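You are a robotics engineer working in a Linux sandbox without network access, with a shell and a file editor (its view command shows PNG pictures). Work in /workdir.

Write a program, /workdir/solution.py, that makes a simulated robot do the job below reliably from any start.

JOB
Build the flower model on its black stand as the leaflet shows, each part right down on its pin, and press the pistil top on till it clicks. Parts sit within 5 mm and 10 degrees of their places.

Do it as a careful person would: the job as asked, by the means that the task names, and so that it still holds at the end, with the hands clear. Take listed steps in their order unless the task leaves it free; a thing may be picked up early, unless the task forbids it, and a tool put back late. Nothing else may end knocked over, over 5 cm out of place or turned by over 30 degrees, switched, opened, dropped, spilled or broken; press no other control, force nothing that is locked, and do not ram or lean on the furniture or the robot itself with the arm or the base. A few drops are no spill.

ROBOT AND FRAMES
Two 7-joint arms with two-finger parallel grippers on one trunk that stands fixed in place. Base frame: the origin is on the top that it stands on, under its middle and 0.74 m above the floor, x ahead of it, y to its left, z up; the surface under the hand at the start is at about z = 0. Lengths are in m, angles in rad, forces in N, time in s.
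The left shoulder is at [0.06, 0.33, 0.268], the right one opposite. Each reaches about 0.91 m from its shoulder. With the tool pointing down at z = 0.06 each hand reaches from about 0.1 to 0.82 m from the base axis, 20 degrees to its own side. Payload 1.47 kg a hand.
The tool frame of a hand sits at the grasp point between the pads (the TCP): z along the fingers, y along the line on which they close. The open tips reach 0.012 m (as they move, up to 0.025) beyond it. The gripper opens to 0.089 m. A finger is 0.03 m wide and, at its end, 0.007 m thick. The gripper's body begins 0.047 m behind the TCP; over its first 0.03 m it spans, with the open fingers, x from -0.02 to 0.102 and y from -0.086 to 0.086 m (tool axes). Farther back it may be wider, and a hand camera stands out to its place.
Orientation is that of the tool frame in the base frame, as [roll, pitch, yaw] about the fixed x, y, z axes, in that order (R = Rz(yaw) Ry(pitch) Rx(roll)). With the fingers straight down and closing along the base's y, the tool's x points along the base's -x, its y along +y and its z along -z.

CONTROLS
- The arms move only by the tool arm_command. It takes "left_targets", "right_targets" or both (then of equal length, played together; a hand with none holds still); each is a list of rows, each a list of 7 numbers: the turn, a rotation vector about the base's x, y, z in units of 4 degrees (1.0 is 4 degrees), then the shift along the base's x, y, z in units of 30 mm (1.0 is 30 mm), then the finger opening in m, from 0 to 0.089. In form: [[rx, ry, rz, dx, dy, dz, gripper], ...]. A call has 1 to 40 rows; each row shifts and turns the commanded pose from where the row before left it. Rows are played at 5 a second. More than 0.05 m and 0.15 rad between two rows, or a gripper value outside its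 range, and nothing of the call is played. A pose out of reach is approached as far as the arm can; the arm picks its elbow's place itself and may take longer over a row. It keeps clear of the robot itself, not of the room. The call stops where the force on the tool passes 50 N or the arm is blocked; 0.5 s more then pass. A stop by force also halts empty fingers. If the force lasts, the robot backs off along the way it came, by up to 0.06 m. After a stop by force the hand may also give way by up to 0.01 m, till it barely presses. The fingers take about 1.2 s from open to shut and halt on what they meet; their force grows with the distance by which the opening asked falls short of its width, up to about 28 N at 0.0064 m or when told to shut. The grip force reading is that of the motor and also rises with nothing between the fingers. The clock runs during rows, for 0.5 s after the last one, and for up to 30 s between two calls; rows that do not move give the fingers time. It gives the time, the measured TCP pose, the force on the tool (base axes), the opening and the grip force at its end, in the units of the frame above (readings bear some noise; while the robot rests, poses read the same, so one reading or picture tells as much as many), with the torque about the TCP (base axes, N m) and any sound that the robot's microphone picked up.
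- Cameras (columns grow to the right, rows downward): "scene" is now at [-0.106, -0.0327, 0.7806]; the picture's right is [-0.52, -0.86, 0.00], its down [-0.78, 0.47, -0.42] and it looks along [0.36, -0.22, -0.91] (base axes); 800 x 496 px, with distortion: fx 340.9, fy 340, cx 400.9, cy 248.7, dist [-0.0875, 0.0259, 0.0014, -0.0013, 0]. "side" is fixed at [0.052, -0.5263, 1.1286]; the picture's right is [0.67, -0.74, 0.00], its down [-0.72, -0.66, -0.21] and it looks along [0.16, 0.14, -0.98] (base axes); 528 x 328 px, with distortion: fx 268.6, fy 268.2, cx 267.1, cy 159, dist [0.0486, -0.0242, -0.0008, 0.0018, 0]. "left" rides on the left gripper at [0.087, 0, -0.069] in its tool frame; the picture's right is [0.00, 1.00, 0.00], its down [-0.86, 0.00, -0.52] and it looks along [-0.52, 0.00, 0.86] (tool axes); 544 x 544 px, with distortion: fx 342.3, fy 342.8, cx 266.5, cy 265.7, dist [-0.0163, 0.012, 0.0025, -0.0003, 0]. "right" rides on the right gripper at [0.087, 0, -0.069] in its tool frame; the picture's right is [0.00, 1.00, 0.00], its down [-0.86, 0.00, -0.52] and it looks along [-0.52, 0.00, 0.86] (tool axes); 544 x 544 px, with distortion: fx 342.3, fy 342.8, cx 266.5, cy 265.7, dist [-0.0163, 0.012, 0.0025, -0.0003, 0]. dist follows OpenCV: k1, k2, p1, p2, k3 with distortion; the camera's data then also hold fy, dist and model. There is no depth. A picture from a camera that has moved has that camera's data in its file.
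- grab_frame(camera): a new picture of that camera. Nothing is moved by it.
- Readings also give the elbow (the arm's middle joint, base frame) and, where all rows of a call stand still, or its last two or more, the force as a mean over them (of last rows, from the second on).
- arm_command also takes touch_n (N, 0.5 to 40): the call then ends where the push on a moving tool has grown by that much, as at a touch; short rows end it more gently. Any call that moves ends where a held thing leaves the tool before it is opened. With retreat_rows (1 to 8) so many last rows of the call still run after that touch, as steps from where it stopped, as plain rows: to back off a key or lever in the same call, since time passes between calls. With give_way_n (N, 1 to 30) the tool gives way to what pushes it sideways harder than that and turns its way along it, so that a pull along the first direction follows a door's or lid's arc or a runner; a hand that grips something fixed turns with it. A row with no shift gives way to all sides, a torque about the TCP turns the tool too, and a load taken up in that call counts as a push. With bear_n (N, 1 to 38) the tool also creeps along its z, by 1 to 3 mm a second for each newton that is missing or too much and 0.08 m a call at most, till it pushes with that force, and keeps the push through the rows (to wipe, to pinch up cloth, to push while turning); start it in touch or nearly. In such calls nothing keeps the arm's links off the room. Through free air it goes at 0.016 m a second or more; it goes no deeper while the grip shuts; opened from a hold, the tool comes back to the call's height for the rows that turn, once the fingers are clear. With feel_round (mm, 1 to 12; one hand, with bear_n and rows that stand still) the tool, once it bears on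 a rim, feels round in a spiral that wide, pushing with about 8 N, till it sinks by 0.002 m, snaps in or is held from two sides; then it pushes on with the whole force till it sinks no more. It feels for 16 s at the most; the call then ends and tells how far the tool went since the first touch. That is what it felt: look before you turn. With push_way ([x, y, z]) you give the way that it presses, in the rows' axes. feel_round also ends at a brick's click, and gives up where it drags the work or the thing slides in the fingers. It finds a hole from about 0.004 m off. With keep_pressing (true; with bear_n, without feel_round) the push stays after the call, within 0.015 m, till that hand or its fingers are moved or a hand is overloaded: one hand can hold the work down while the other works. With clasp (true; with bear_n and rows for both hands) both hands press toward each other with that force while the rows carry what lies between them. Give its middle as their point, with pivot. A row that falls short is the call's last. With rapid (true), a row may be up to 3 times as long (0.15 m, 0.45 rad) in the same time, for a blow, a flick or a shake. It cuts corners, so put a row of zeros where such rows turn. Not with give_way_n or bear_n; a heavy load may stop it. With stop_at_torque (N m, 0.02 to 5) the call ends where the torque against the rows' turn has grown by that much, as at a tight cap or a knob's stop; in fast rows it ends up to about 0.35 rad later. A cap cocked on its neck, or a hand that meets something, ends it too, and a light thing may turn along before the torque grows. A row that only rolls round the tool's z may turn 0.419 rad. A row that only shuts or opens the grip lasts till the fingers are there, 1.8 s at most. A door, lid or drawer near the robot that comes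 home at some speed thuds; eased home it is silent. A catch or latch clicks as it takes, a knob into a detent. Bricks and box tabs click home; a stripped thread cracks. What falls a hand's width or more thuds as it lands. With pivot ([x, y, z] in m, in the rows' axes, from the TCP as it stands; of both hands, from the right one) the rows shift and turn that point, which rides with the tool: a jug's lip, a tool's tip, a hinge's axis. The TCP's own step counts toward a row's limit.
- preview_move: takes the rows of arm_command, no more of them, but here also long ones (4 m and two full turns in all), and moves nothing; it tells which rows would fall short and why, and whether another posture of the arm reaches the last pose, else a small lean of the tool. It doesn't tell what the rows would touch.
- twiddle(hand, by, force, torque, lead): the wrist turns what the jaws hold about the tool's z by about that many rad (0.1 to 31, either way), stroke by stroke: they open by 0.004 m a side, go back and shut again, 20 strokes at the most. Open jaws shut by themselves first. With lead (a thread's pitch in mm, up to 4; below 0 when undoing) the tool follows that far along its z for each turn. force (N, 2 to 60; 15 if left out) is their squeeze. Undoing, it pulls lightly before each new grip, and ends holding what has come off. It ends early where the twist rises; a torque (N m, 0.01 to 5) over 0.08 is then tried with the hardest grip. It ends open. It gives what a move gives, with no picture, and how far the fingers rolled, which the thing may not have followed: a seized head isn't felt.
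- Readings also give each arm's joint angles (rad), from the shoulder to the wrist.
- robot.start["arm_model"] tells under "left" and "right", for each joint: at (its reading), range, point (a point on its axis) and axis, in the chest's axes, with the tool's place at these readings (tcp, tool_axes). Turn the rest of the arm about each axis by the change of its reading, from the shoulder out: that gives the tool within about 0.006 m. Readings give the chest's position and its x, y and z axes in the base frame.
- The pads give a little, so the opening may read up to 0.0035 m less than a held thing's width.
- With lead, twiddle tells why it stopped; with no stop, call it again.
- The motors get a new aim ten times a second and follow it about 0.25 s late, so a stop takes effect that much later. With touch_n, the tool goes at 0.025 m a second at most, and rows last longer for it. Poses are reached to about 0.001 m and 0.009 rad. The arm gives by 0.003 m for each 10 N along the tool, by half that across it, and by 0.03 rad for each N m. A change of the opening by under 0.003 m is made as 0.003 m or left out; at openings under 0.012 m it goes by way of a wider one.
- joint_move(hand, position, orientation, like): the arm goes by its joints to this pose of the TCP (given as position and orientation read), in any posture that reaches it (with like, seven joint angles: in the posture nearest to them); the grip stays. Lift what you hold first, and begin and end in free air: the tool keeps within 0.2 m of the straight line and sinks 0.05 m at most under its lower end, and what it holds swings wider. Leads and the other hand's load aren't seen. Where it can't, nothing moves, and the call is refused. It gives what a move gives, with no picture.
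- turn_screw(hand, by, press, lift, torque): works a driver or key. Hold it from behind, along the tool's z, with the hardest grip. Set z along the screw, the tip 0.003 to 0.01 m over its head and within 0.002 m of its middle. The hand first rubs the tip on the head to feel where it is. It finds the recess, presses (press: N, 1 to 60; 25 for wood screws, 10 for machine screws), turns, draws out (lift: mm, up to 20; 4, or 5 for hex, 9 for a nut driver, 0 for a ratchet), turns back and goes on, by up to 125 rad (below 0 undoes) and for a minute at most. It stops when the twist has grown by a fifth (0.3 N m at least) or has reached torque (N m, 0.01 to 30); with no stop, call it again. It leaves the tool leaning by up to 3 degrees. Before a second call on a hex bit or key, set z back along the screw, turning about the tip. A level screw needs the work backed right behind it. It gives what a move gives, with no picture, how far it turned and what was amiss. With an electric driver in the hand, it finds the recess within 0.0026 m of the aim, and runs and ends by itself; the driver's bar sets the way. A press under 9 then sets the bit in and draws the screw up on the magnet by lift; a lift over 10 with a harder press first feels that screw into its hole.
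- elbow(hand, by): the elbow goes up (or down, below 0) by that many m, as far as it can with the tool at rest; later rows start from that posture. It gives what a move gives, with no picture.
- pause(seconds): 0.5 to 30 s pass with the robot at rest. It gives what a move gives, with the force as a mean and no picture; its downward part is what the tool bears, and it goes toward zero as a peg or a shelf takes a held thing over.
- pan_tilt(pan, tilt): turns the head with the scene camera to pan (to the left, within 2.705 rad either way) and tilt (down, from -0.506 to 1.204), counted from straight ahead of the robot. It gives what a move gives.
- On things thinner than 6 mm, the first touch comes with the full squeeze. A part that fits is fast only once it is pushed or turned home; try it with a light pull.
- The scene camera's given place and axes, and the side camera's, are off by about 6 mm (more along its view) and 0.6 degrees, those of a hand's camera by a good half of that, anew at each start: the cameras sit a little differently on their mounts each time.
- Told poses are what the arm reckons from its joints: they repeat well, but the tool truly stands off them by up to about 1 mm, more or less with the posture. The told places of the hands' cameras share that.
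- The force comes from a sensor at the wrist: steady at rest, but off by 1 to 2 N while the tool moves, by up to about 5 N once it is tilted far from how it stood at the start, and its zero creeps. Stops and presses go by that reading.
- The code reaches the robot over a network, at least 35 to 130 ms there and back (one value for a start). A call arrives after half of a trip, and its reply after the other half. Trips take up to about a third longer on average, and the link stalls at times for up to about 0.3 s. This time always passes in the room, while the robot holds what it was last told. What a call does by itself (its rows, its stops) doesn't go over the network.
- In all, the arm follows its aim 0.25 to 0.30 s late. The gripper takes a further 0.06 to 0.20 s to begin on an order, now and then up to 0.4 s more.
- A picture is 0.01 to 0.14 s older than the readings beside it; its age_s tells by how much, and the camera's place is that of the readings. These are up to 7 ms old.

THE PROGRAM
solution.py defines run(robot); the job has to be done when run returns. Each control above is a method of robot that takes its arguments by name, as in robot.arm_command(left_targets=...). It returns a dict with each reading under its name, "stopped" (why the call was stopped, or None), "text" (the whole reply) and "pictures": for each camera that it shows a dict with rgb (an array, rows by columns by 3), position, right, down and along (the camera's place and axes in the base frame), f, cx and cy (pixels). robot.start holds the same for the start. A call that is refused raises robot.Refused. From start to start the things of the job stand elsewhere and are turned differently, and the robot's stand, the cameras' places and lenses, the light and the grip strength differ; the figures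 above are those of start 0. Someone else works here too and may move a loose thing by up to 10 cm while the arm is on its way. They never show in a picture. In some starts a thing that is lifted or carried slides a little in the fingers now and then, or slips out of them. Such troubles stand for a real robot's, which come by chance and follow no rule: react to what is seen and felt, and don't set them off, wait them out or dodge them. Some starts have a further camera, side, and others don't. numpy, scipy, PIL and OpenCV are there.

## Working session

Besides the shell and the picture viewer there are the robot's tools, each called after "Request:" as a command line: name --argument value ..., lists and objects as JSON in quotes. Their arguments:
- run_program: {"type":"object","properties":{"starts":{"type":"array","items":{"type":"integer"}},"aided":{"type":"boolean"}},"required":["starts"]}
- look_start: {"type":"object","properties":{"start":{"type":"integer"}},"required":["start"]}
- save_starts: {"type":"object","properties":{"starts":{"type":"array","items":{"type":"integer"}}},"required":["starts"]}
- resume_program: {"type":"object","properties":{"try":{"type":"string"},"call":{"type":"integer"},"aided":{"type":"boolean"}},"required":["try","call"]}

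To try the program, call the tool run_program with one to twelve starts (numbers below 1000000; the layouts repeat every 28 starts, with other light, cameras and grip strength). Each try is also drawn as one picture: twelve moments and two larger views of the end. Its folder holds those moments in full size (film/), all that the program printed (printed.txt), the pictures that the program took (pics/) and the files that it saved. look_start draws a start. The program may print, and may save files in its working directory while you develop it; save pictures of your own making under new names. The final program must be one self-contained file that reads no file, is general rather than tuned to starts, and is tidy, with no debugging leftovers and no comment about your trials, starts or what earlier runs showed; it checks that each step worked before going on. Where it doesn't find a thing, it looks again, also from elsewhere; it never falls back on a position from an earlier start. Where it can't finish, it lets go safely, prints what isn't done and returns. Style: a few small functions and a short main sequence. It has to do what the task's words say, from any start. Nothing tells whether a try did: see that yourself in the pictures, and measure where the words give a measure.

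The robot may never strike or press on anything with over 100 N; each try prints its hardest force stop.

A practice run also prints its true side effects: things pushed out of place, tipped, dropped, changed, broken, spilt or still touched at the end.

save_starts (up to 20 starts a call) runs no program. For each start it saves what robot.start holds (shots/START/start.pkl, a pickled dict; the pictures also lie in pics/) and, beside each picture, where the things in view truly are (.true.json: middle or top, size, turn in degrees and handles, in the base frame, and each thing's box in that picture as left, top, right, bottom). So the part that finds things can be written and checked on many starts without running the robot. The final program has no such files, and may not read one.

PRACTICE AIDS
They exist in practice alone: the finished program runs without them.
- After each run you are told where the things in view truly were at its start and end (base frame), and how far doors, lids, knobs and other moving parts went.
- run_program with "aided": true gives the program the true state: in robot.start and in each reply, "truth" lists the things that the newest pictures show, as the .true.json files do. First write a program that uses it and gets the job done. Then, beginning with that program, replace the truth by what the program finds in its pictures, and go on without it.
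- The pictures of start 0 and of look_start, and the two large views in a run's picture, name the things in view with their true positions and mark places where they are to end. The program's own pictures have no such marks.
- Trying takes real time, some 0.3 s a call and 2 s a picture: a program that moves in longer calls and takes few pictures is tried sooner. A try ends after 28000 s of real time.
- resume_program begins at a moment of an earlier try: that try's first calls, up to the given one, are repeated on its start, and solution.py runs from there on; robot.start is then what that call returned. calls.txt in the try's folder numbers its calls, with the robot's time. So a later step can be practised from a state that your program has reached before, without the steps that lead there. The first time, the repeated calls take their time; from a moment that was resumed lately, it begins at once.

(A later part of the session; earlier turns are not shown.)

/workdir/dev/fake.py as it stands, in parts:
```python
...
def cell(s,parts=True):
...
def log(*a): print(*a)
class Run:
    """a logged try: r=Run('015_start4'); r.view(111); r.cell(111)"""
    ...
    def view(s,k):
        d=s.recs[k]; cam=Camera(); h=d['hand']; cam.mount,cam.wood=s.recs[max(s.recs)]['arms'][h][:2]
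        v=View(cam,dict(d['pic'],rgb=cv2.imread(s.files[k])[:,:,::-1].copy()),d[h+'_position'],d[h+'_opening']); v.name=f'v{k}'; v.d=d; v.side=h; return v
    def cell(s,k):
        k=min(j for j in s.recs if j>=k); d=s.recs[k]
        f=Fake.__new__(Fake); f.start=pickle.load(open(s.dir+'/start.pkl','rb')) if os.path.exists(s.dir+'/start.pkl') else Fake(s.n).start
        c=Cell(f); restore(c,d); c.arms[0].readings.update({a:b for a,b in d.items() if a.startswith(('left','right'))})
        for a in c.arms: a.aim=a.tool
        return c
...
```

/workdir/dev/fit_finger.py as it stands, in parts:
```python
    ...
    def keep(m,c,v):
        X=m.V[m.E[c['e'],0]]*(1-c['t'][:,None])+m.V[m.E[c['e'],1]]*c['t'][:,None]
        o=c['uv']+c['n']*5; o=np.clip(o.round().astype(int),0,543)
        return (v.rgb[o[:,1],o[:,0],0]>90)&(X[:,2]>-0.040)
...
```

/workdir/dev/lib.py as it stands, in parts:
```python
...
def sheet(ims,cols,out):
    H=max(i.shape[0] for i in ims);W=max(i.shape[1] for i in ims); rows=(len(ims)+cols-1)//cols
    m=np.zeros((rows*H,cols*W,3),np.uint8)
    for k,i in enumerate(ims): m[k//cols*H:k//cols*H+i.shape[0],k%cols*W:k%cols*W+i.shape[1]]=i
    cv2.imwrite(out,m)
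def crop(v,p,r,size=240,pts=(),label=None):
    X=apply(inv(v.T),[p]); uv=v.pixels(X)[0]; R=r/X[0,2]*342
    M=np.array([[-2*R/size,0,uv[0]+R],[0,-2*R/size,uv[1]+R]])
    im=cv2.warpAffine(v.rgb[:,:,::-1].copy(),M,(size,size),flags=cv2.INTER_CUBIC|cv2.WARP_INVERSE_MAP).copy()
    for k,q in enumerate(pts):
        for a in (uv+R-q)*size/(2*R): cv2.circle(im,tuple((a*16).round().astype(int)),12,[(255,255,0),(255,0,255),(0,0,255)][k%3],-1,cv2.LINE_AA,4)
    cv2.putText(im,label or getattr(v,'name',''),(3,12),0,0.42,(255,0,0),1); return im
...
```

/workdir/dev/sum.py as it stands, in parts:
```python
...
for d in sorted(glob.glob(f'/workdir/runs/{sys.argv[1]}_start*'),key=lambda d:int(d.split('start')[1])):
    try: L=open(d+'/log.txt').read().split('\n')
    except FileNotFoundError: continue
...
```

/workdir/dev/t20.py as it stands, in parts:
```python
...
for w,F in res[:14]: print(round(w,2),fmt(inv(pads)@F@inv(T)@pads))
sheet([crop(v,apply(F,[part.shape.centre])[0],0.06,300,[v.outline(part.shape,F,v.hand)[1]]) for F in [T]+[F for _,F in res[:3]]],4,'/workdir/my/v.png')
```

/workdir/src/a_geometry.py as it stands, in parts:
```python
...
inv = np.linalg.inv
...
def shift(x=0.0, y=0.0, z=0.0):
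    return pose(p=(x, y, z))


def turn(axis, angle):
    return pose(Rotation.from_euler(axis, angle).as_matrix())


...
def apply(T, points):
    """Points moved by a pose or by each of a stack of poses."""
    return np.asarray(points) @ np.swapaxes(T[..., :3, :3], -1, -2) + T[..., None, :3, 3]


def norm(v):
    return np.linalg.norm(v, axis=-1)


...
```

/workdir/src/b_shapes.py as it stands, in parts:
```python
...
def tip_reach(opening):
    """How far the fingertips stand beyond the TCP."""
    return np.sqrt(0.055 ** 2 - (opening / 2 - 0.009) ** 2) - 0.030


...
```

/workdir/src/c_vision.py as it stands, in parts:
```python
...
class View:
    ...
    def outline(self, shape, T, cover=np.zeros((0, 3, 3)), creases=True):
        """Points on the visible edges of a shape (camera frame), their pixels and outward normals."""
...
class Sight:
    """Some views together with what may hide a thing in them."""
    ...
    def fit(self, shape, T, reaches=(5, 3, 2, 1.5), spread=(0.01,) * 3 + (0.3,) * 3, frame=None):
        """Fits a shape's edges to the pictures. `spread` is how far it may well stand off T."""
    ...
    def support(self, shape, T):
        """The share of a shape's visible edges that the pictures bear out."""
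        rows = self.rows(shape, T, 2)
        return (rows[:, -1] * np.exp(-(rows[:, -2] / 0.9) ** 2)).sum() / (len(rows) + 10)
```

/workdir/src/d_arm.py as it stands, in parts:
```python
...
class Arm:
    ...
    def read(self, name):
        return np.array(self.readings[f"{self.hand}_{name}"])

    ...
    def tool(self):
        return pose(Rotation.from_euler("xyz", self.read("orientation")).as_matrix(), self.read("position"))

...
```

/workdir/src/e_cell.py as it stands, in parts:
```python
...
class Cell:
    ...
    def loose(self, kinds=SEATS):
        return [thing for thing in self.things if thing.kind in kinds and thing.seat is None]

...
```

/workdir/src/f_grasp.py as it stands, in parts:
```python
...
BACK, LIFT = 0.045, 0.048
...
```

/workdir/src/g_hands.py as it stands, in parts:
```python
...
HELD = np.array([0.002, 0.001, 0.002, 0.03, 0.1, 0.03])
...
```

```bash
cd /workdir/dev && cat > t22.py <<'EOF'
from fake import *
import re,collections
out=collections.defaultdict(list); keep=[]
for s in (1,3,4,9,11,12):
    r=Run(f'017_start{s}'); L=open(r.dir+'/log.txt').read().split('\n'); ks=sorted(r.recs)
    for i,l in enumerate(L):
        m=re.match(r'\d+ \d+ ([a-z]+) (direct|detour|aside)',l)
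        if m: kind=m[1]
        if ' grip ' in l and ' held ' in L[i+1]:
            k=int(L[i+1].split()[0]); v=r.view(k); c=r.cell(k); kb=ks[ks.index(k)-1]
            part=min(c.loose([kind]),key=lambda p:norm((p.centre-v.tool[:3,3])[:2]))
            w=float(l.split()[3])/1e3
            # step out
            best=None
            for up in (0.065,):
                T=shift(z=LIFT+up)@part.T
            sg=Sight([v]); pads=v.tool@shift(z=tip_reach(w)-0.006); x,_,z=(inv(pads)@v.T)[:3,3]; fr=pads@turn('y',np.arctan2(x,z))
            F0=sg.fit(part.shape,T,(6,4,2,1.5),HELD*(1,1,0.01,1,1,1),fr)
            if sg.support(part.shape,F0)<0.3: continue
            F=max((sg.fit(part.shape,fr@shift(z=d)@inv(fr)@F0,(4,2,1.5,1.5),HELD*(1,1,3,1,1,1),fr) for d in (-0.004,0,0.004)),key=lambda F:sg.support(part.shape,F))
            cen=lambda F:apply(F,[part.shape.centre])[0]
            d=norm(cen(F)-v.T[:3,3])-norm(cen(F0)-v.T[:3,3])
            out[kind].append((d*1e3,sg.support(part.shape,F0),sg.support(part.shape,F)))
            if kind in('core','cup','pistil'): keep.append(crop(v,cen(F0),part.shape.radius*1.1,260,[v.outline(part.shape,F0,v.hand)[1][::2]]))
for k,a in out.items(): a=np.array(a); print(k,len(a),np.sort(a[:,0]).round(1),a[:,1:].mean(0).round(2).tolist())
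sheet(keep[:12],6,'/workdir/my/v.png')
EOF
python t22.py
```

```text
petal 3 [-1.6 -0.9 -0. ] [0.53, 0.55]
leaf 22 [-3.4 -1.6 -1.4 -1.3 -1.3 -0.9 -0.8 -0.3 -0.3 -0.3 -0.2 -0.   0.2  0.3  0.4  0.6  0.6  0.8  0.8  0.9  1.2  3.8] [0.56, 0.58]
sepal 24 [-2.8 -1.5 -1.5 -1.4 -1.2 -0.9 -0.9 -0.9 -0.7 -0.4 -0.4 -0.3 -0.2 -0.1 -0.   0.2  0.2  0.3  0.3  0.5  0.8  1.   1.3  3.9] [0.64, 0.68]
cup 2 [1.4 2. ] [0.6, 0.64]
core 3 [2.9 3.7 5.6] [0.46, 0.59]
pistil 5 [-0.5  0.4  1.   2.6  2.9] [0.55, 0.59]
stamen 4 [0.7 1.  1.1 2.7] [0.65, 0.69]
```

View /workdir/my/v.png

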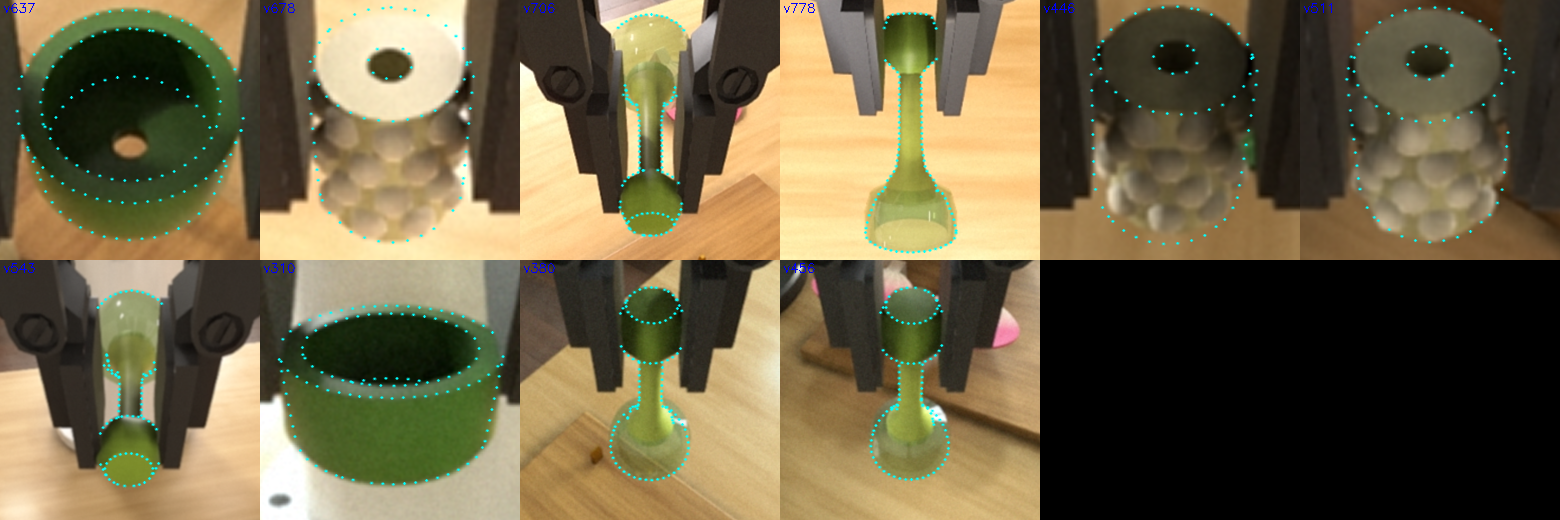

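```bash
cd /workdir && ls src dev && wc -l src/*
```

```text
dev:
ba.py
build.sh
chk_cal.py
crop.py
ed.py
exp1.py
exp2.py
exp3.py
exp4.py
exp5.py
exp6.py
exp7.py
exp8.py
exp9.py
fake.py
fit2.py
fit_blade.py
fit_finger.py
fit_round.py
fit_stand.py
geo.py
lib.py
mont.py
mv.py
pm.py
sum.py
t1.py
t10.py
t11.py
t12.py
t13.py
t14.py
t15.py
t16.py
t17.py
t18.py
t19.py
t2.py
t20.py
t21.py
t22.py
t3.py
t4.py
t5.py
t6.py
t7.py
t7b.py
t8.py
t9.py
v.py
xcommon.py
xlib.py
xlog.py
zoom.py

src:
a_geometry.py
b_shapes.py
c_vision.py
c_wsearch.py
d_arm.py
e_cell.py
f_grasp.py
g_hands.py
   78 src/a_geometry.py
  154 src/b_shapes.py
  222 src/c_vision.py
  235 src/c_wsearch.py
  265 src/d_arm.py
  147 src/e_cell.py
  271 src/f_grasp.py
  248 src/g_hands.py
 1620 total
```

```bash
cd /workdir && cat src/a_geometry.py src/b_shapes.py src/c_vision.py
```

```text
"""Builds the flower model on its stand.

The hand cameras are calibrated on the robot's own fingers. Stand and parts are found by fitting
their shapes to the pictures. Each part is taken with a grasp that also fits its place, set on its
pin by sight and touch, pressed home and checked. Lengths are in m, the shape tables in mm.
"""
from collections import namedtuple
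from contextlib import suppress
from functools import cache
from heapq import heapify, heappop, heappush
from itertools import count, islice, product

import cv2
import numpy as np
from scipy.interpolate import CubicSpline
from scipy.spatial import cKDTree
from scipy.spatial.transform import Rotation

MM = 1e-3
DEG = np.pi / 180
inv = np.linalg.inv


class Trouble(Exception):
    """A step did not work out."""


class Lost(Trouble):
    """Things are not where they were thought to be."""


# ---------------------------------------------------------------- poses

def pose(R=None, p=(0, 0, 0)):
    T = np.eye(4)
    T[:3, 3] = p
    if R is not None:
        T[:3, :3] = R
    return T


def shift(x=0.0, y=0.0, z=0.0):
    return pose(p=(x, y, z))


def turn(axis, angle):
    return pose(Rotation.from_euler(axis, angle).as_matrix())


def twist(step):
    """The pose of a shift and a rotation vector."""
    return pose(Rotation.from_rotvec(step[3:6]).as_matrix(), step[:3])


def untwist(T):
    return np.r_[T[:3, 3], Rotation.from_matrix(T[:3, :3]).as_rotvec()]


def apply(T, points):
    """Points moved by a pose or by each of a stack of poses."""
    return np.asarray(points) @ np.swapaxes(T[..., :3, :3], -1, -2) + T[..., None, :3, 3]


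def norm(v):
    return np.linalg.norm(v, axis=-1)


def unit(v):
    return v / (norm(v)[..., None] + 1e-15)


def grid(*axes):
    return np.stack(np.meshgrid(*axes, indexing="ij"), -1).reshape(-1, len(axes))


def pointing_down(heading, lean=0.0):
    """Tool pointing down, its camera looking toward `heading`, the fingers leant that way."""
    return turn("z", heading) @ turn("y", np.pi - lean)


# ---------------------------------------------------------------- shapes

def loft(rings):
    """A closed solid (vertices, triangles) through rings of points given in mm."""
    rings = np.array(rings, float) * MM
    count, n = rings.shape[:2]
    a, i = np.arange((count - 1) * n), np.arange(n)
    b, j, top = a - a % n + (a + 1) % n, (i + 1) % n, (count - 1) * n
    return (np.vstack([*rings, rings[0].mean(0), rings[-1].mean(0)]),
            np.vstack([np.c_[a, b, b + n], np.c_[a, b + n, a + n], np.c_[j, i, np.full(n, count * n)],
                       np.c_[i + top, j + top, np.full(n, count * n + 1)]]))


def lathe(profile, n=20):
    a = np.arange(n) * 2 * np.pi / n
    return loft([np.c_[r * np.cos(a), r * np.sin(a), np.full(n, z)] for r, z in profile])


def block(*levels):
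    """A stack of rectangles, each as x from, x to, y from, y to, z."""
    return loft([[(x1, y1, z), (x0, y1, z), (x0, y0, z), (x1, y0, z)] for x0, x1, y0, y1, z in levels])


def box(length, width, height):
    return block(*[(-length / 2, length / 2, -width / 2, width / 2, z) for z in (0, height)])


def blade(rows, thickness=1.75):
    """A leaf-like sheet; rows hold x, z, half width and how far the rims curl up."""
    curve, along = CubicSpline(np.linspace(0, 1, len(rows)), rows), np.linspace(0, 1, 13)
    across = np.array([-1, -0.6, 0, 0.6, 1, 1, 0.6, 0, -0.6, -1])
    rings = []
    for (x, z, width, curl), slope in zip(curve(along), curve(along, 1)):
        lift = np.repeat([-0.5, 0.5], 5) * thickness + curl * across ** 2
        dx, dz = unit(slope[:2])
        rings.append(np.c_[x - dz * lift, max(width, 0.2) * across, z + dx * lift])
    return loft(rings)


def placed(T, solid):
    return apply(T, solid[0]), solid[1]


class Shape:
    """A mesh with its edges and with points spread over its surface."""

    def __init__(self, solids, spacing=0.002):
        self.solids, first = solids, np.cumsum([0] + [len(vertices) for vertices, _ in solids])
        self.vertices = np.vstack([vertices for vertices, _ in solids])
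        self.faces = np.vstack([faces + offset for (_, faces), offset in zip(solids, first)])
        self.triangles = corners = self.vertices[self.faces]
        normals = np.cross(corners[:, 1] - corners[:, 0], corners[:, 2] - corners[:, 0])
        self.normals, self.area = unit(normals), norm(normals).sum() / 2
        sides = np.sort(self.faces[:, [0, 1, 1, 2, 2, 0]].reshape(-1, 2), axis=1)
        order = np.lexsort(sides.T)
        self.edges, self.neighbours = sides[order[::2]], (order // 3).reshape(-1, 2)
        self.creases = self.normals[self.neighbours].prod(1).sum(1) < 0.6
        self.centre = (self.vertices.min(0) + self.vertices.max(0)) / 2
        self.radius = norm(self.vertices - self.centre).max()
        random, count = np.random.default_rng(0), int(6 * self.area / spacing ** 2)
        face = random.choice(len(corners), count, p=norm(normals) / (2 * self.area))
        points = (corners[face] * random.dirichlet([1, 1, 1], count)[..., None]).sum(1)
        self.samples, self.sample_normals = points[:400], self.normals[face[:400]]
        rims = [np.linspace(a, b, int(2 * norm(b - a) / spacing)) for a, b in self.vertices[self.edges[self.creases]]]
        points = np.vstack([self.vertices, *rims, points])
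        self.points = points[np.unique((points // spacing).astype(int), axis=0, return_index=True)[1]]


def tip_reach(opening):
    """How far the fingertips stand beyond the TCP."""
    return np.sqrt(0.055 ** 2 - (opening / 2 - 0.009) ** 2) - 0.030


def gripper(opening):
    """The fingers, and what a hand's camera sees of the rest of the hand."""
    finger = [block((-14.6, 14.6, 0, 2.08, -38), (-14.6, 14.6, 0, 2.08, -2.85), (-12.8, 12.8, 0, 2.08, -1.05)),
              block((-15.9, 15.9, 2.08, 7, -41), (-15.9, 15.9, 2.08, 7, -2.3), (-13.6, 13.6, 2.08, 7, 0)),
              block((-7.7, 7.7, 7, 14.21, -45), (-7.7, 7.7, 7, 14, -11.15), (-3.1, 3.1, 7, 14, -6.55))]
    links = block((-16, 16, -2, 55, -75), (-16, 16, 1, 30, -38))
    sides = [turn("z", side) @ shift(0, opening / 2, tip_reach(opening)) for side in (0, np.pi)]
    return (Shape([placed(T, solid) for solid in finger for T in sides], 0.02),
            Shape([placed(T, links) for T in sides] + [block((-22, 30, -53, 53, -60), (-22, 30, -53, 53, -46))], 0.02))


def spokes(radius, height, angles):
    return [turn("z", angle * DEG) @ shift(radius * MM, 0, height * MM) for angle in angles]


def board(flat_pins, round_pins):
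    return Shape([box(236, 251, 10)] + [placed(shift(x * MM, y * MM, BOARD_TOP), pin) for pin, spots in
                                        ((FLAT_PIN, flat_pins), (ROUND_PIN, round_pins)) for x, y in spots], 0.0025)


BOARD_TOP = 0.010
LEAFLET = block((0, 150, -210, 210, 0), (0, 150, -210, 210, 6), (149, 150, -210, 210, 264))
FLAT_PIN = block((-4.4, 4.4, -1.45, 1.45, 0), (-4.4, 4.4, -1.45, 1.45, 13), (-3.2, 3.2, -0.6, 0.6, 16.5))
ROUND_PIN = lathe([(1.8, 0), (1.8, 10.2), (0.8, 12.7)], 8)
SEATS = {"leaf": spokes(88.2, 19.2, (128, 232)), "sepal": spokes(61.1, 71.3, range(36, 360, 72)),
         "cup": spokes(0, 78.8, [0]), "core": spokes(0, 81.8, [0]), "pistil": spokes(0, 93.2, [0]),
         "stamen": spokes(31, 78.8, range(36, 360, 72)), "petal": spokes(49, 78.8, range(0, 360, 72))}
SHAPES = {
    "stand": Shape([lathe([(100, 0), (100, 15.8), (97.2, 18.6)], 60), lathe([(8, 18.6), (8, 64.5)], 8),
                    lathe([(65, 64.3), (71.2, 68), (70.5, 71.3)], 60), lathe([(40.5, 71.3), (40.5, 78.8)], 40),
                    lathe([(2.35, 78.8), (2.35, 113.3), (1, 115.8)], 8)]
                   + [placed(T, box(20, 15, 7.5)) for T in spokes(47.5, 71.3, range(0, 360, 72))]
                   + [placed(T, FLAT_PIN) for T in SEATS["leaf"] + SEATS["sepal"] + SEATS["petal"]]
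                   + [placed(T, ROUND_PIN) for T in SEATS["stamen"]], 0.0025),
    "left board": board([(x, y) for x in (-100, 15.5) for y in (-83.5, 0, 83.5)], []),
    "right board": board([(47, y) for y in (-98.5, -49, 0, 49, 98.5)] + [(-90, -89)],
                         [(-10, y) for y in (-52, -13, 26, 65, 104)] + [(-71.5, 36)]),
    "column": Shape([lathe([(64, 0), (64, 12), (48, 14), (48, 260)], 16),
                     block((-105, -40, -20, 20, 15), (-105, -40, -20, 20, 70))], 0.004),
    "trunk": Shape([lathe([(51, 0), (51, 15), (36, 30), (36, 85)], 16), lathe([(20, 105), (20, 400)], 8),
                    block((-110, 76, -29, 29, 85), (-110, 76, -29, 29, 106))], 0.004),
    "leaflet": Shape([LEAFLET], 0.005),
    "spices": Shape([box(122, 172, 30), placed(shift(-0.102, 0.075), lathe([(10, 0), (10, 22)], 8)),
                     block((-84, 11, 128, 500, 0), (-84, 11, 128, 500, 70)),
                     placed(shift(0.208, 0.315), LEAFLET)]
                    + [placed(shift(x * MM, y * MM), lathe([(14, 30), (14, 107)], 10))
                       for x, y in ((-32, 58), (-32, 0), (-32, -58), (35, -58), (35, 0))], 0.004),
    "leaf": Shape([box(15.4, 12.3, 21.1), blade([
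        (6.9, 20.4, 3.8, 0.4), (16.8, 26.0, 12.8, 0.7), (27.5, 30.5, 19.1, 1.7), (39.0, 33.7, 22.3, 2.4),
        (51.0, 35.1, 22.1, 2.5), (63.2, 34.3, 18.3, 1.8), (75.7, 31.3, 11.6, 1.1), (88.0, 26.5, 1.6, 0.6)])]),
    "sepal": Shape([box(15.5, 12.3, 21.3), blade([
        (7.0, 20.5, 4.1, 0.7), (13.8, 25.0, 9.4, 1.0), (21.5, 28.0, 12.1, 2.0), (30.0, 29.1, 12.3, 2.9),
        (38.8, 28.1, 10.3, 3.1), (47.5, 25.4, 7.2, 2.4), (56.0, 21.6, 3.8, 1.2), (63.8, 17.5, 0.5, 0)])]),
    "petal": Shape([box(15.8, 12.5, 23.2), blade([
        (8.2, 21.7, 7.4, 1.1), (18.9, 26.2, 19.7, 1.3), (30.7, 31.4, 29.2, 1.4), (43.0, 37.0, 36.0, 1.3),
        (55.7, 42.5, 39.2, 1.2), (68.5, 47.4, 37.8, 1.3), (81.0, 50.6, 30.0, 1.9), (91.2, 51.6, 13.8, 2.9)])]),
    "cup": Shape([lathe([(14.9, 0), (16.5, 14.4), (13, 14.4), (13, 3)], 24)]),
    "core": Shape([lathe([(2.6, 12), (2.6, 0), (9, 0), (9.9, 2), (9.9, 22.2), (9, 24.2), (2.6, 24.2), (2.6, 12.1)])]),
    "pistil": Shape([lathe([(16.5, 0), (15.3, 5.5), (11.9, 13.5), (9.3, 15), (8.7, 18.5), (5.2, 23.3), (3.9, 31.3),
                            (3.6, 55.9), (9.1, 61.1), (9.5, 67.6), (6.9, 73.9)])]),
    "stamen": Shape([lathe([(5.8, 0), (5.9, 14), (3.1, 20.4), (2.7, 43), (6.2, 46.3), (6.9, 48.6), (7.4, 57.4),
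                            (6.3, 62.2), (3, 64)], 16)])}
BLADED = ("leaf", "sepal", "petal")


class Thing:
    """Something of a known shape at a pose."""

    def __init__(self, kind, T):
        self.kind, self.T, self.shape = kind, T, SHAPES[kind]
        self.worth, self.seat, self.moves = 0.0, None, 0

    @property
    def centre(self):
        return apply(self.T, [self.shape.centre])[0]

    @property
    def points(self):
        return apply(self.T, self.shape.points)


# ---------------------------------------------------------------- cameras

WIDE = 0.0888
MOUNT = shift(0.0867, 0, -0.0692) @ turn("y", -31.109 * DEG) @ turn("z", np.pi / 2)


def ramp(value, low, high):
    return np.clip((value - low) / (high - low), 0, 1)


def chroma(rgb):
    """Green over red and blue over green, as logarithms."""
    return np.diff(np.log(rgb.astype(np.float32) + 10), axis=-1)


def sample(image, pixels):
    """An image read between its pixels."""
    flat = np.resize(pixels.astype(np.float32), (pixels.size // 2048 + 1, 1024, 2))
    values = cv2.remap(image, flat, None, cv2.INTER_LINEAR, borderMode=cv2.BORDER_REPLICATE)
    return values.reshape(-1, *image.shape[2:])[:pixels.size // 2].reshape(pixels.shape[:-1] + image.shape[2:])


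def hidden(points, triangles):
    """Which points lie behind one of the triangles; all in the camera's frame."""
    triangles = triangles[(triangles[:, :, 2] > 0.005).all(1)]
    rays, corners = points[:, :2] / points[:, 2:], triangles[:, :, :2] / triangles[:, :, 2:]
    normals = np.cross(triangles[:, 1] - triangles[:, 0], triangles[:, 2] - triangles[:, 0])
    depth = (normals * triangles[:, 0]).sum(1)
    matter = (depth < -1e-16) & ((corners.max(1) > rays.min(0, initial=9))
                                 & (corners.min(1) < rays.max(0, initial=-9))).all(1)
    triangles, normals, depth = triangles[matter], normals[matter], depth[matter]
    walls = np.cross(triangles, np.roll(triangles, -1, 1)).astype(np.float32)
    i, j = np.nonzero((points.astype(np.float32) @ walls.transpose(1, 2, 0) < 0).all(0))
    behind = (1 - depth[j] / (points[i] * normals[j]).sum(1)) * points[i, 2] > 0.0006
    return np.bincount(i[behind], minlength=len(points)) > 0


class Camera:
    """A hand camera's own traits: its place on the tool and the colour in which it sees the table."""

    def __init__(self):
        self.mount, self.wood = MOUNT, np.array([-0.23, -0.43])

    def calibrate(self, views):
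        """Finds both from pictures of the table that show the open fingers."""
        pixels = np.vstack([view.rgb[::4, ::4].reshape(-1, 3) for view in views])
        tint = chroma(pixels[(pixels[:, 0] > 120) & (pixels[:, 0] < 250)])
        self.wood = np.median(tint[(tint[:, 0] < -0.05) & (tint[:, 1] < -0.22)], axis=0)
        self.mount = MOUNT
        light = np.clip(np.percentile([view.rgb[..., 0] for view in views], 70, axis=0), 60, 130)
        light = cv2.GaussianBlur(light.astype(np.float32), (0, 0), 1.5)
        points, _, normals = (each[::2] for each in views[0].finger_outline())
        steps = np.arange(-12, 13) * MM
        offsets = grid(steps, steps, 2 * steps)
        pixels = views[0].pixels(points - offsets[:, None])
        contrast = sample(light, pixels + 4 * normals) - sample(light, pixels - 4 * normals)
        self.mount = MOUNT @ pose(p=offsets[contrast.mean(1).argmax()])
        for reach in (6, 5, 4, 3, 2, 1.5, 1.5):
            rows = []
            for view in views:
                points, pixels, normals = view.finger_outline()
                gaps, weights = view.edges(pixels, normals, reach)
                weights *= sample(view.rgb, pixels + (3 + reach) * normals)[:, 0] > 110
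                slope = view.slope(points, normals)
                rows.append(np.c_[-slope, -np.cross(points, slope), np.ones(len(gaps)), gaps, weights / len(views)])
            prior = np.diag(0.2 / np.array([0.005] * 3 + [0.01] * 3 + [1]) ** 2)
            step = solve(np.vstack(rows), reach, prior, np.r_[untwist(inv(MOUNT) @ self.mount), 0])
            self.mount = self.mount @ twist(step)
        for view in views:
            view.prepare()


class View:
    """One picture of a hand camera."""

    def __init__(self, camera, picture, position, opening):
        self.camera, self.rgb, self.dist = camera, picture["rgb"], picture["dist"]
        self.focal, self.middle = np.array([picture["f"], picture["fy"]]), np.array([picture["cx"], picture["cy"]])
        axes = Rotation.from_matrix(np.transpose([picture[name] for name in ("right", "down", "along")]))
        self.tool = pose(axes.as_matrix() @ MOUNT[:3, :3].T, position)
        self.opening, (self.fingers, self.body) = opening, gripper(opening)
        rgb = self.rgb.astype(np.float32) + 12
        total = rgb.sum(2, keepdims=True)
        self.features = cv2.GaussianBlur(np.dstack([np.sqrt(total / 400), 4 * np.diff(rgb) / total]), (0, 0), 0.6)
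        self.prepare()

    def prepare(self):
        """Rates each pixel's colour and marks the pixels that the hand doesn't cover."""
        rgb = cv2.GaussianBlur(self.rgb.astype(np.float32), (0, 0), 0.7)
        a, b = np.moveaxis(chroma(rgb) - self.camera.wood.astype(np.float32), -1, 0)
        lean = a - b * float(self.camera.wood[0] / self.camera.wood[1])
        red, clipped = rgb[..., 0], ramp(rgb[..., 0], 240, 252)
        light = red / np.percentile(red[(np.abs(a) < 0.15) & (np.abs(b) < 0.15) | (red > 245)], 60)
        pink = ramp(-lean, 0.2, 0.5) * ramp(b, 0.1, 0.3)
        self.colours = {"green": ramp(lean, 0.08, 0.25) * ramp(a, 0.05, 0.15) * (1 - clipped), "pink": pink,
                        "yellow": ramp(-b, 0.25, 0.45) * ramp(a - 0.1 * clipped, 0.2, 0.1),
                        "pale": ramp(a + b, 0.1, 0.21) * ramp(a - b, 0.3, 0.2) * ramp(light, 0.45, 0.65),
                        "dark": ramp(light, 0.65, 0.45) * ramp(b, 0.1, 0.2),
                        "board": ramp(-a - b, 0.05, 0.25) * (1 - pink)}
        self.colours = {name: value.astype(np.float32) for name, value in self.colours.items()}
        self.hand = apply(inv(self.camera.mount), np.vstack([self.fingers.triangles, self.body.triangles]))
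        self.free = np.ones(rgb.shape[:2], np.uint8)
        for corners in self.pixels(self.hand):
            cv2.fillConvexPoly(self.free, corners.round().astype(np.int32), 0)
        self.free = cv2.erode(self.free, np.ones((5, 5), np.uint8), borderValue=0).astype(np.float32)

    @property
    def T(self):
        return self.tool @ self.camera.mount

    def pixels(self, points):
        """Where points of the camera's frame lie in the picture."""
        x, y = np.moveaxis(points[..., :2] / np.maximum(points[..., 2:], 0.005), -1, 0)
        k1, k2, p1, p2 = self.dist[:4]
        r = np.minimum(x * x + y * y, 2)
        k = 1 + k1 * r + k2 * r * r + 2 * p1 * y + 2 * p2 * x
        return np.stack([x * k + p2 * r, y * k + p1 * r], -1) * self.focal + self.middle

    def project(self, points):
        return self.pixels(apply(inv(self.T), points))

    def slope(self, points, normals):
        """How fast pixels move along their normals as the points move."""
        along = normals * self.focal / points[:, 2:]
        return np.c_[along, -(along * points[:, :2]).sum(1) / points[:, 2]]

    def outline(self, shape, T, cover=np.zeros((0, 3, 3)), creases=True):
        """Points on the visible edges of a shape (camera frame), their pixels and outward normals."""
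        local = inv(self.T) @ T
        vertices = apply(local, shape.vertices)
        facing = ((shape.normals * (inv(local)[:3, 3] - shape.triangles[:, 0])).sum(1) > 0)[shape.neighbours]
        drawn = (facing[:, 0] != facing[:, 1]) | (creases & shape.creases & facing[:, 0])
        drawn &= (vertices[shape.edges, 2] > 0.02).all(1)
        ends = vertices[shape.edges[drawn]]
        way = np.diff(self.pixels(ends), axis=1)[:, 0]
        length = np.r_[0, np.cumsum(np.minimum(norm(way), 600))]
        at = np.arange(1, length[-1], max(2.5, length[-1] / 600))
        k = np.searchsorted(length, at) - 1
        points = ends[k, 0] + ((at - length[k]) / np.diff(length)[k])[:, None] * (ends[k, 1] - ends[k, 0])
        pixels, normals = self.pixels(points), unit(way[k, ::-1] * (1, -1))
        outward = shape.normals[shape.neighbours[drawn][k]].sum(1) @ local[:3, :3].T
        normals *= np.where((self.slope(points, normals) * outward).sum(1) < 0, -1, 1)[:, None]
        seen = ((pixels > 4) & (pixels < np.array(self.rgb.shape[1::-1]) - 5)).all(1)
        beside = points + np.c_[0.3 * normals * points[:, 2:] / self.focal, np.zeros(len(k))]
        seen[seen] = ~hidden(beside[seen], np.vstack([vertices[shape.faces], cover]))
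        return points[seen], pixels[seen], normals[seen]

    def finger_outline(self):
        points, pixels, normals = self.outline(self.fingers, self.tool, creases=False)
        beside = points + np.c_[2 * normals * points[:, 2:] / self.focal, np.zeros(len(points))]
        outer = ~hidden(10 * beside, apply(inv(self.camera.mount), self.fingers.triangles))
        outer &= apply(self.camera.mount, points)[:, 2] > self.fingers.vertices[:, 2].max() - 0.036
        return points[outer], pixels[outer], normals[outer]

    def edges(self, pixels, normals, reach):
        """How far along each normal the likeliest edge lies, and how clear it is."""
        steps = np.arange(-reach - 1.5, reach + 1.6, 0.5)
        line = pixels[:, None] + normals[:, None] * steps[:, None]
        sideways = normals[:, None, ::-1] * (1, -1)
        profile = sample(self.features, np.array([line - sideways, line, line + sideways])).mean(0)
        strength, steps = norm(profile[:, 3:] - profile[:, :-3]) / 1.5, steps[1:-2] + 0.25
        peaks = (strength[:, 1:-1] >= strength[:, :-2]) & (strength[:, 1:-1] > strength[:, 2:])
        worth = peaks * np.sqrt(strength[:, 1:-1]) * np.exp(-0.5 * (steps[1:-1] / (0.8 * reach)) ** 2)
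        k = worth.argmax(1) + 1
        before, best, after = (strength[np.arange(len(k)), k + d] for d in (-1, 0, 1))
        gaps = steps[k] + 0.25 * np.clip((before - after) / (before - 2 * best + after - 1e-9), -1, 1)
        return gaps, np.minimum(best / 0.06, 1) ** 2 * peaks.any(1)


def solve(rows, reach, prior, offset):
    """A robust least-squares step; rows hold slopes, gap and weight."""
    slopes, gaps, weights = rows[:, :-2], rows[:, -2], rows[:, -1]
    step = np.zeros(slopes.shape[1])
    for _ in range(6):
        w = weights / (1 + ((gaps - slopes @ step) / max(0.4, reach / 4)) ** 2)
        step = np.linalg.solve(slopes.T @ (slopes * w[:, None]) + prior, slopes.T @ (w * gaps) - prior @ offset)
    return step


def best_views(views, point, count=5):
    """The views that show a point from nearest."""
    local = [apply(inv(view.T), [point]) for view in views]
    ring = grid([-0.02, 0, 0.02], [-0.02, 0, 0.02], [0])
    worth = [sample(view.free, view.pixels(p + ring)).mean() ** 2 / norm(p[0]) for view, p in zip(views, local)]
    return [views[i] for i in np.argsort(worth)[::-1][:count] if worth[i] > 0.4]


class Sight:
    """Some views together with what may hide a thing in them."""

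    def __init__(self, views, others=()):
        self.views = views
        triangles = [apply(thing.T, thing.shape.triangles) for thing in others]
        self.covers = [np.vstack([view.hand] + [apply(inv(view.T), each) for each in triangles]) for view in views]

    def rows(self, shape, T, reach, frame=pose()):
        """How each edge point asks a shape to shift and turn in a frame."""
        rows = [np.zeros((0, 8))]
        for view, cover in zip(self.views, self.covers):
            points, pixels, normals = view.outline(shape, T, cover)
            eye = inv(frame) @ view.T
            slope = view.slope(points, normals) @ eye[:3, :3].T
            rows.append(np.c_[slope, np.cross(apply(eye, points), slope),
                              np.transpose(view.edges(pixels, normals, reach))])
        return np.vstack(rows)

    def fit(self, shape, T, reaches=(5, 3, 2, 1.5), spread=(0.01,) * 3 + (0.3,) * 3, frame=None):
        """Fits a shape's edges to the pictures. `spread` is how far it may well stand off T."""
        frame = pose(p=apply(T, [shape.centre])[0]) if frame is None else frame
        prior, offset = np.diag(1 / np.square(spread)), np.zeros(6)
        for reach in reaches:
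            step = solve(self.rows(shape, T, reach, frame), reach, prior, offset)
            T, offset = frame @ twist(step) @ inv(frame) @ T, offset + step
            frame = frame @ pose(p=step[:3])
        return T

    def support(self, shape, T):
        """The share of a shape's visible edges that the pictures bear out."""
        rows = self.rows(shape, T, 2)
        return (rows[:, -1] * np.exp(-(rows[:, -2] / 0.9) ** 2)).sum() / (len(rows) + 10)
```

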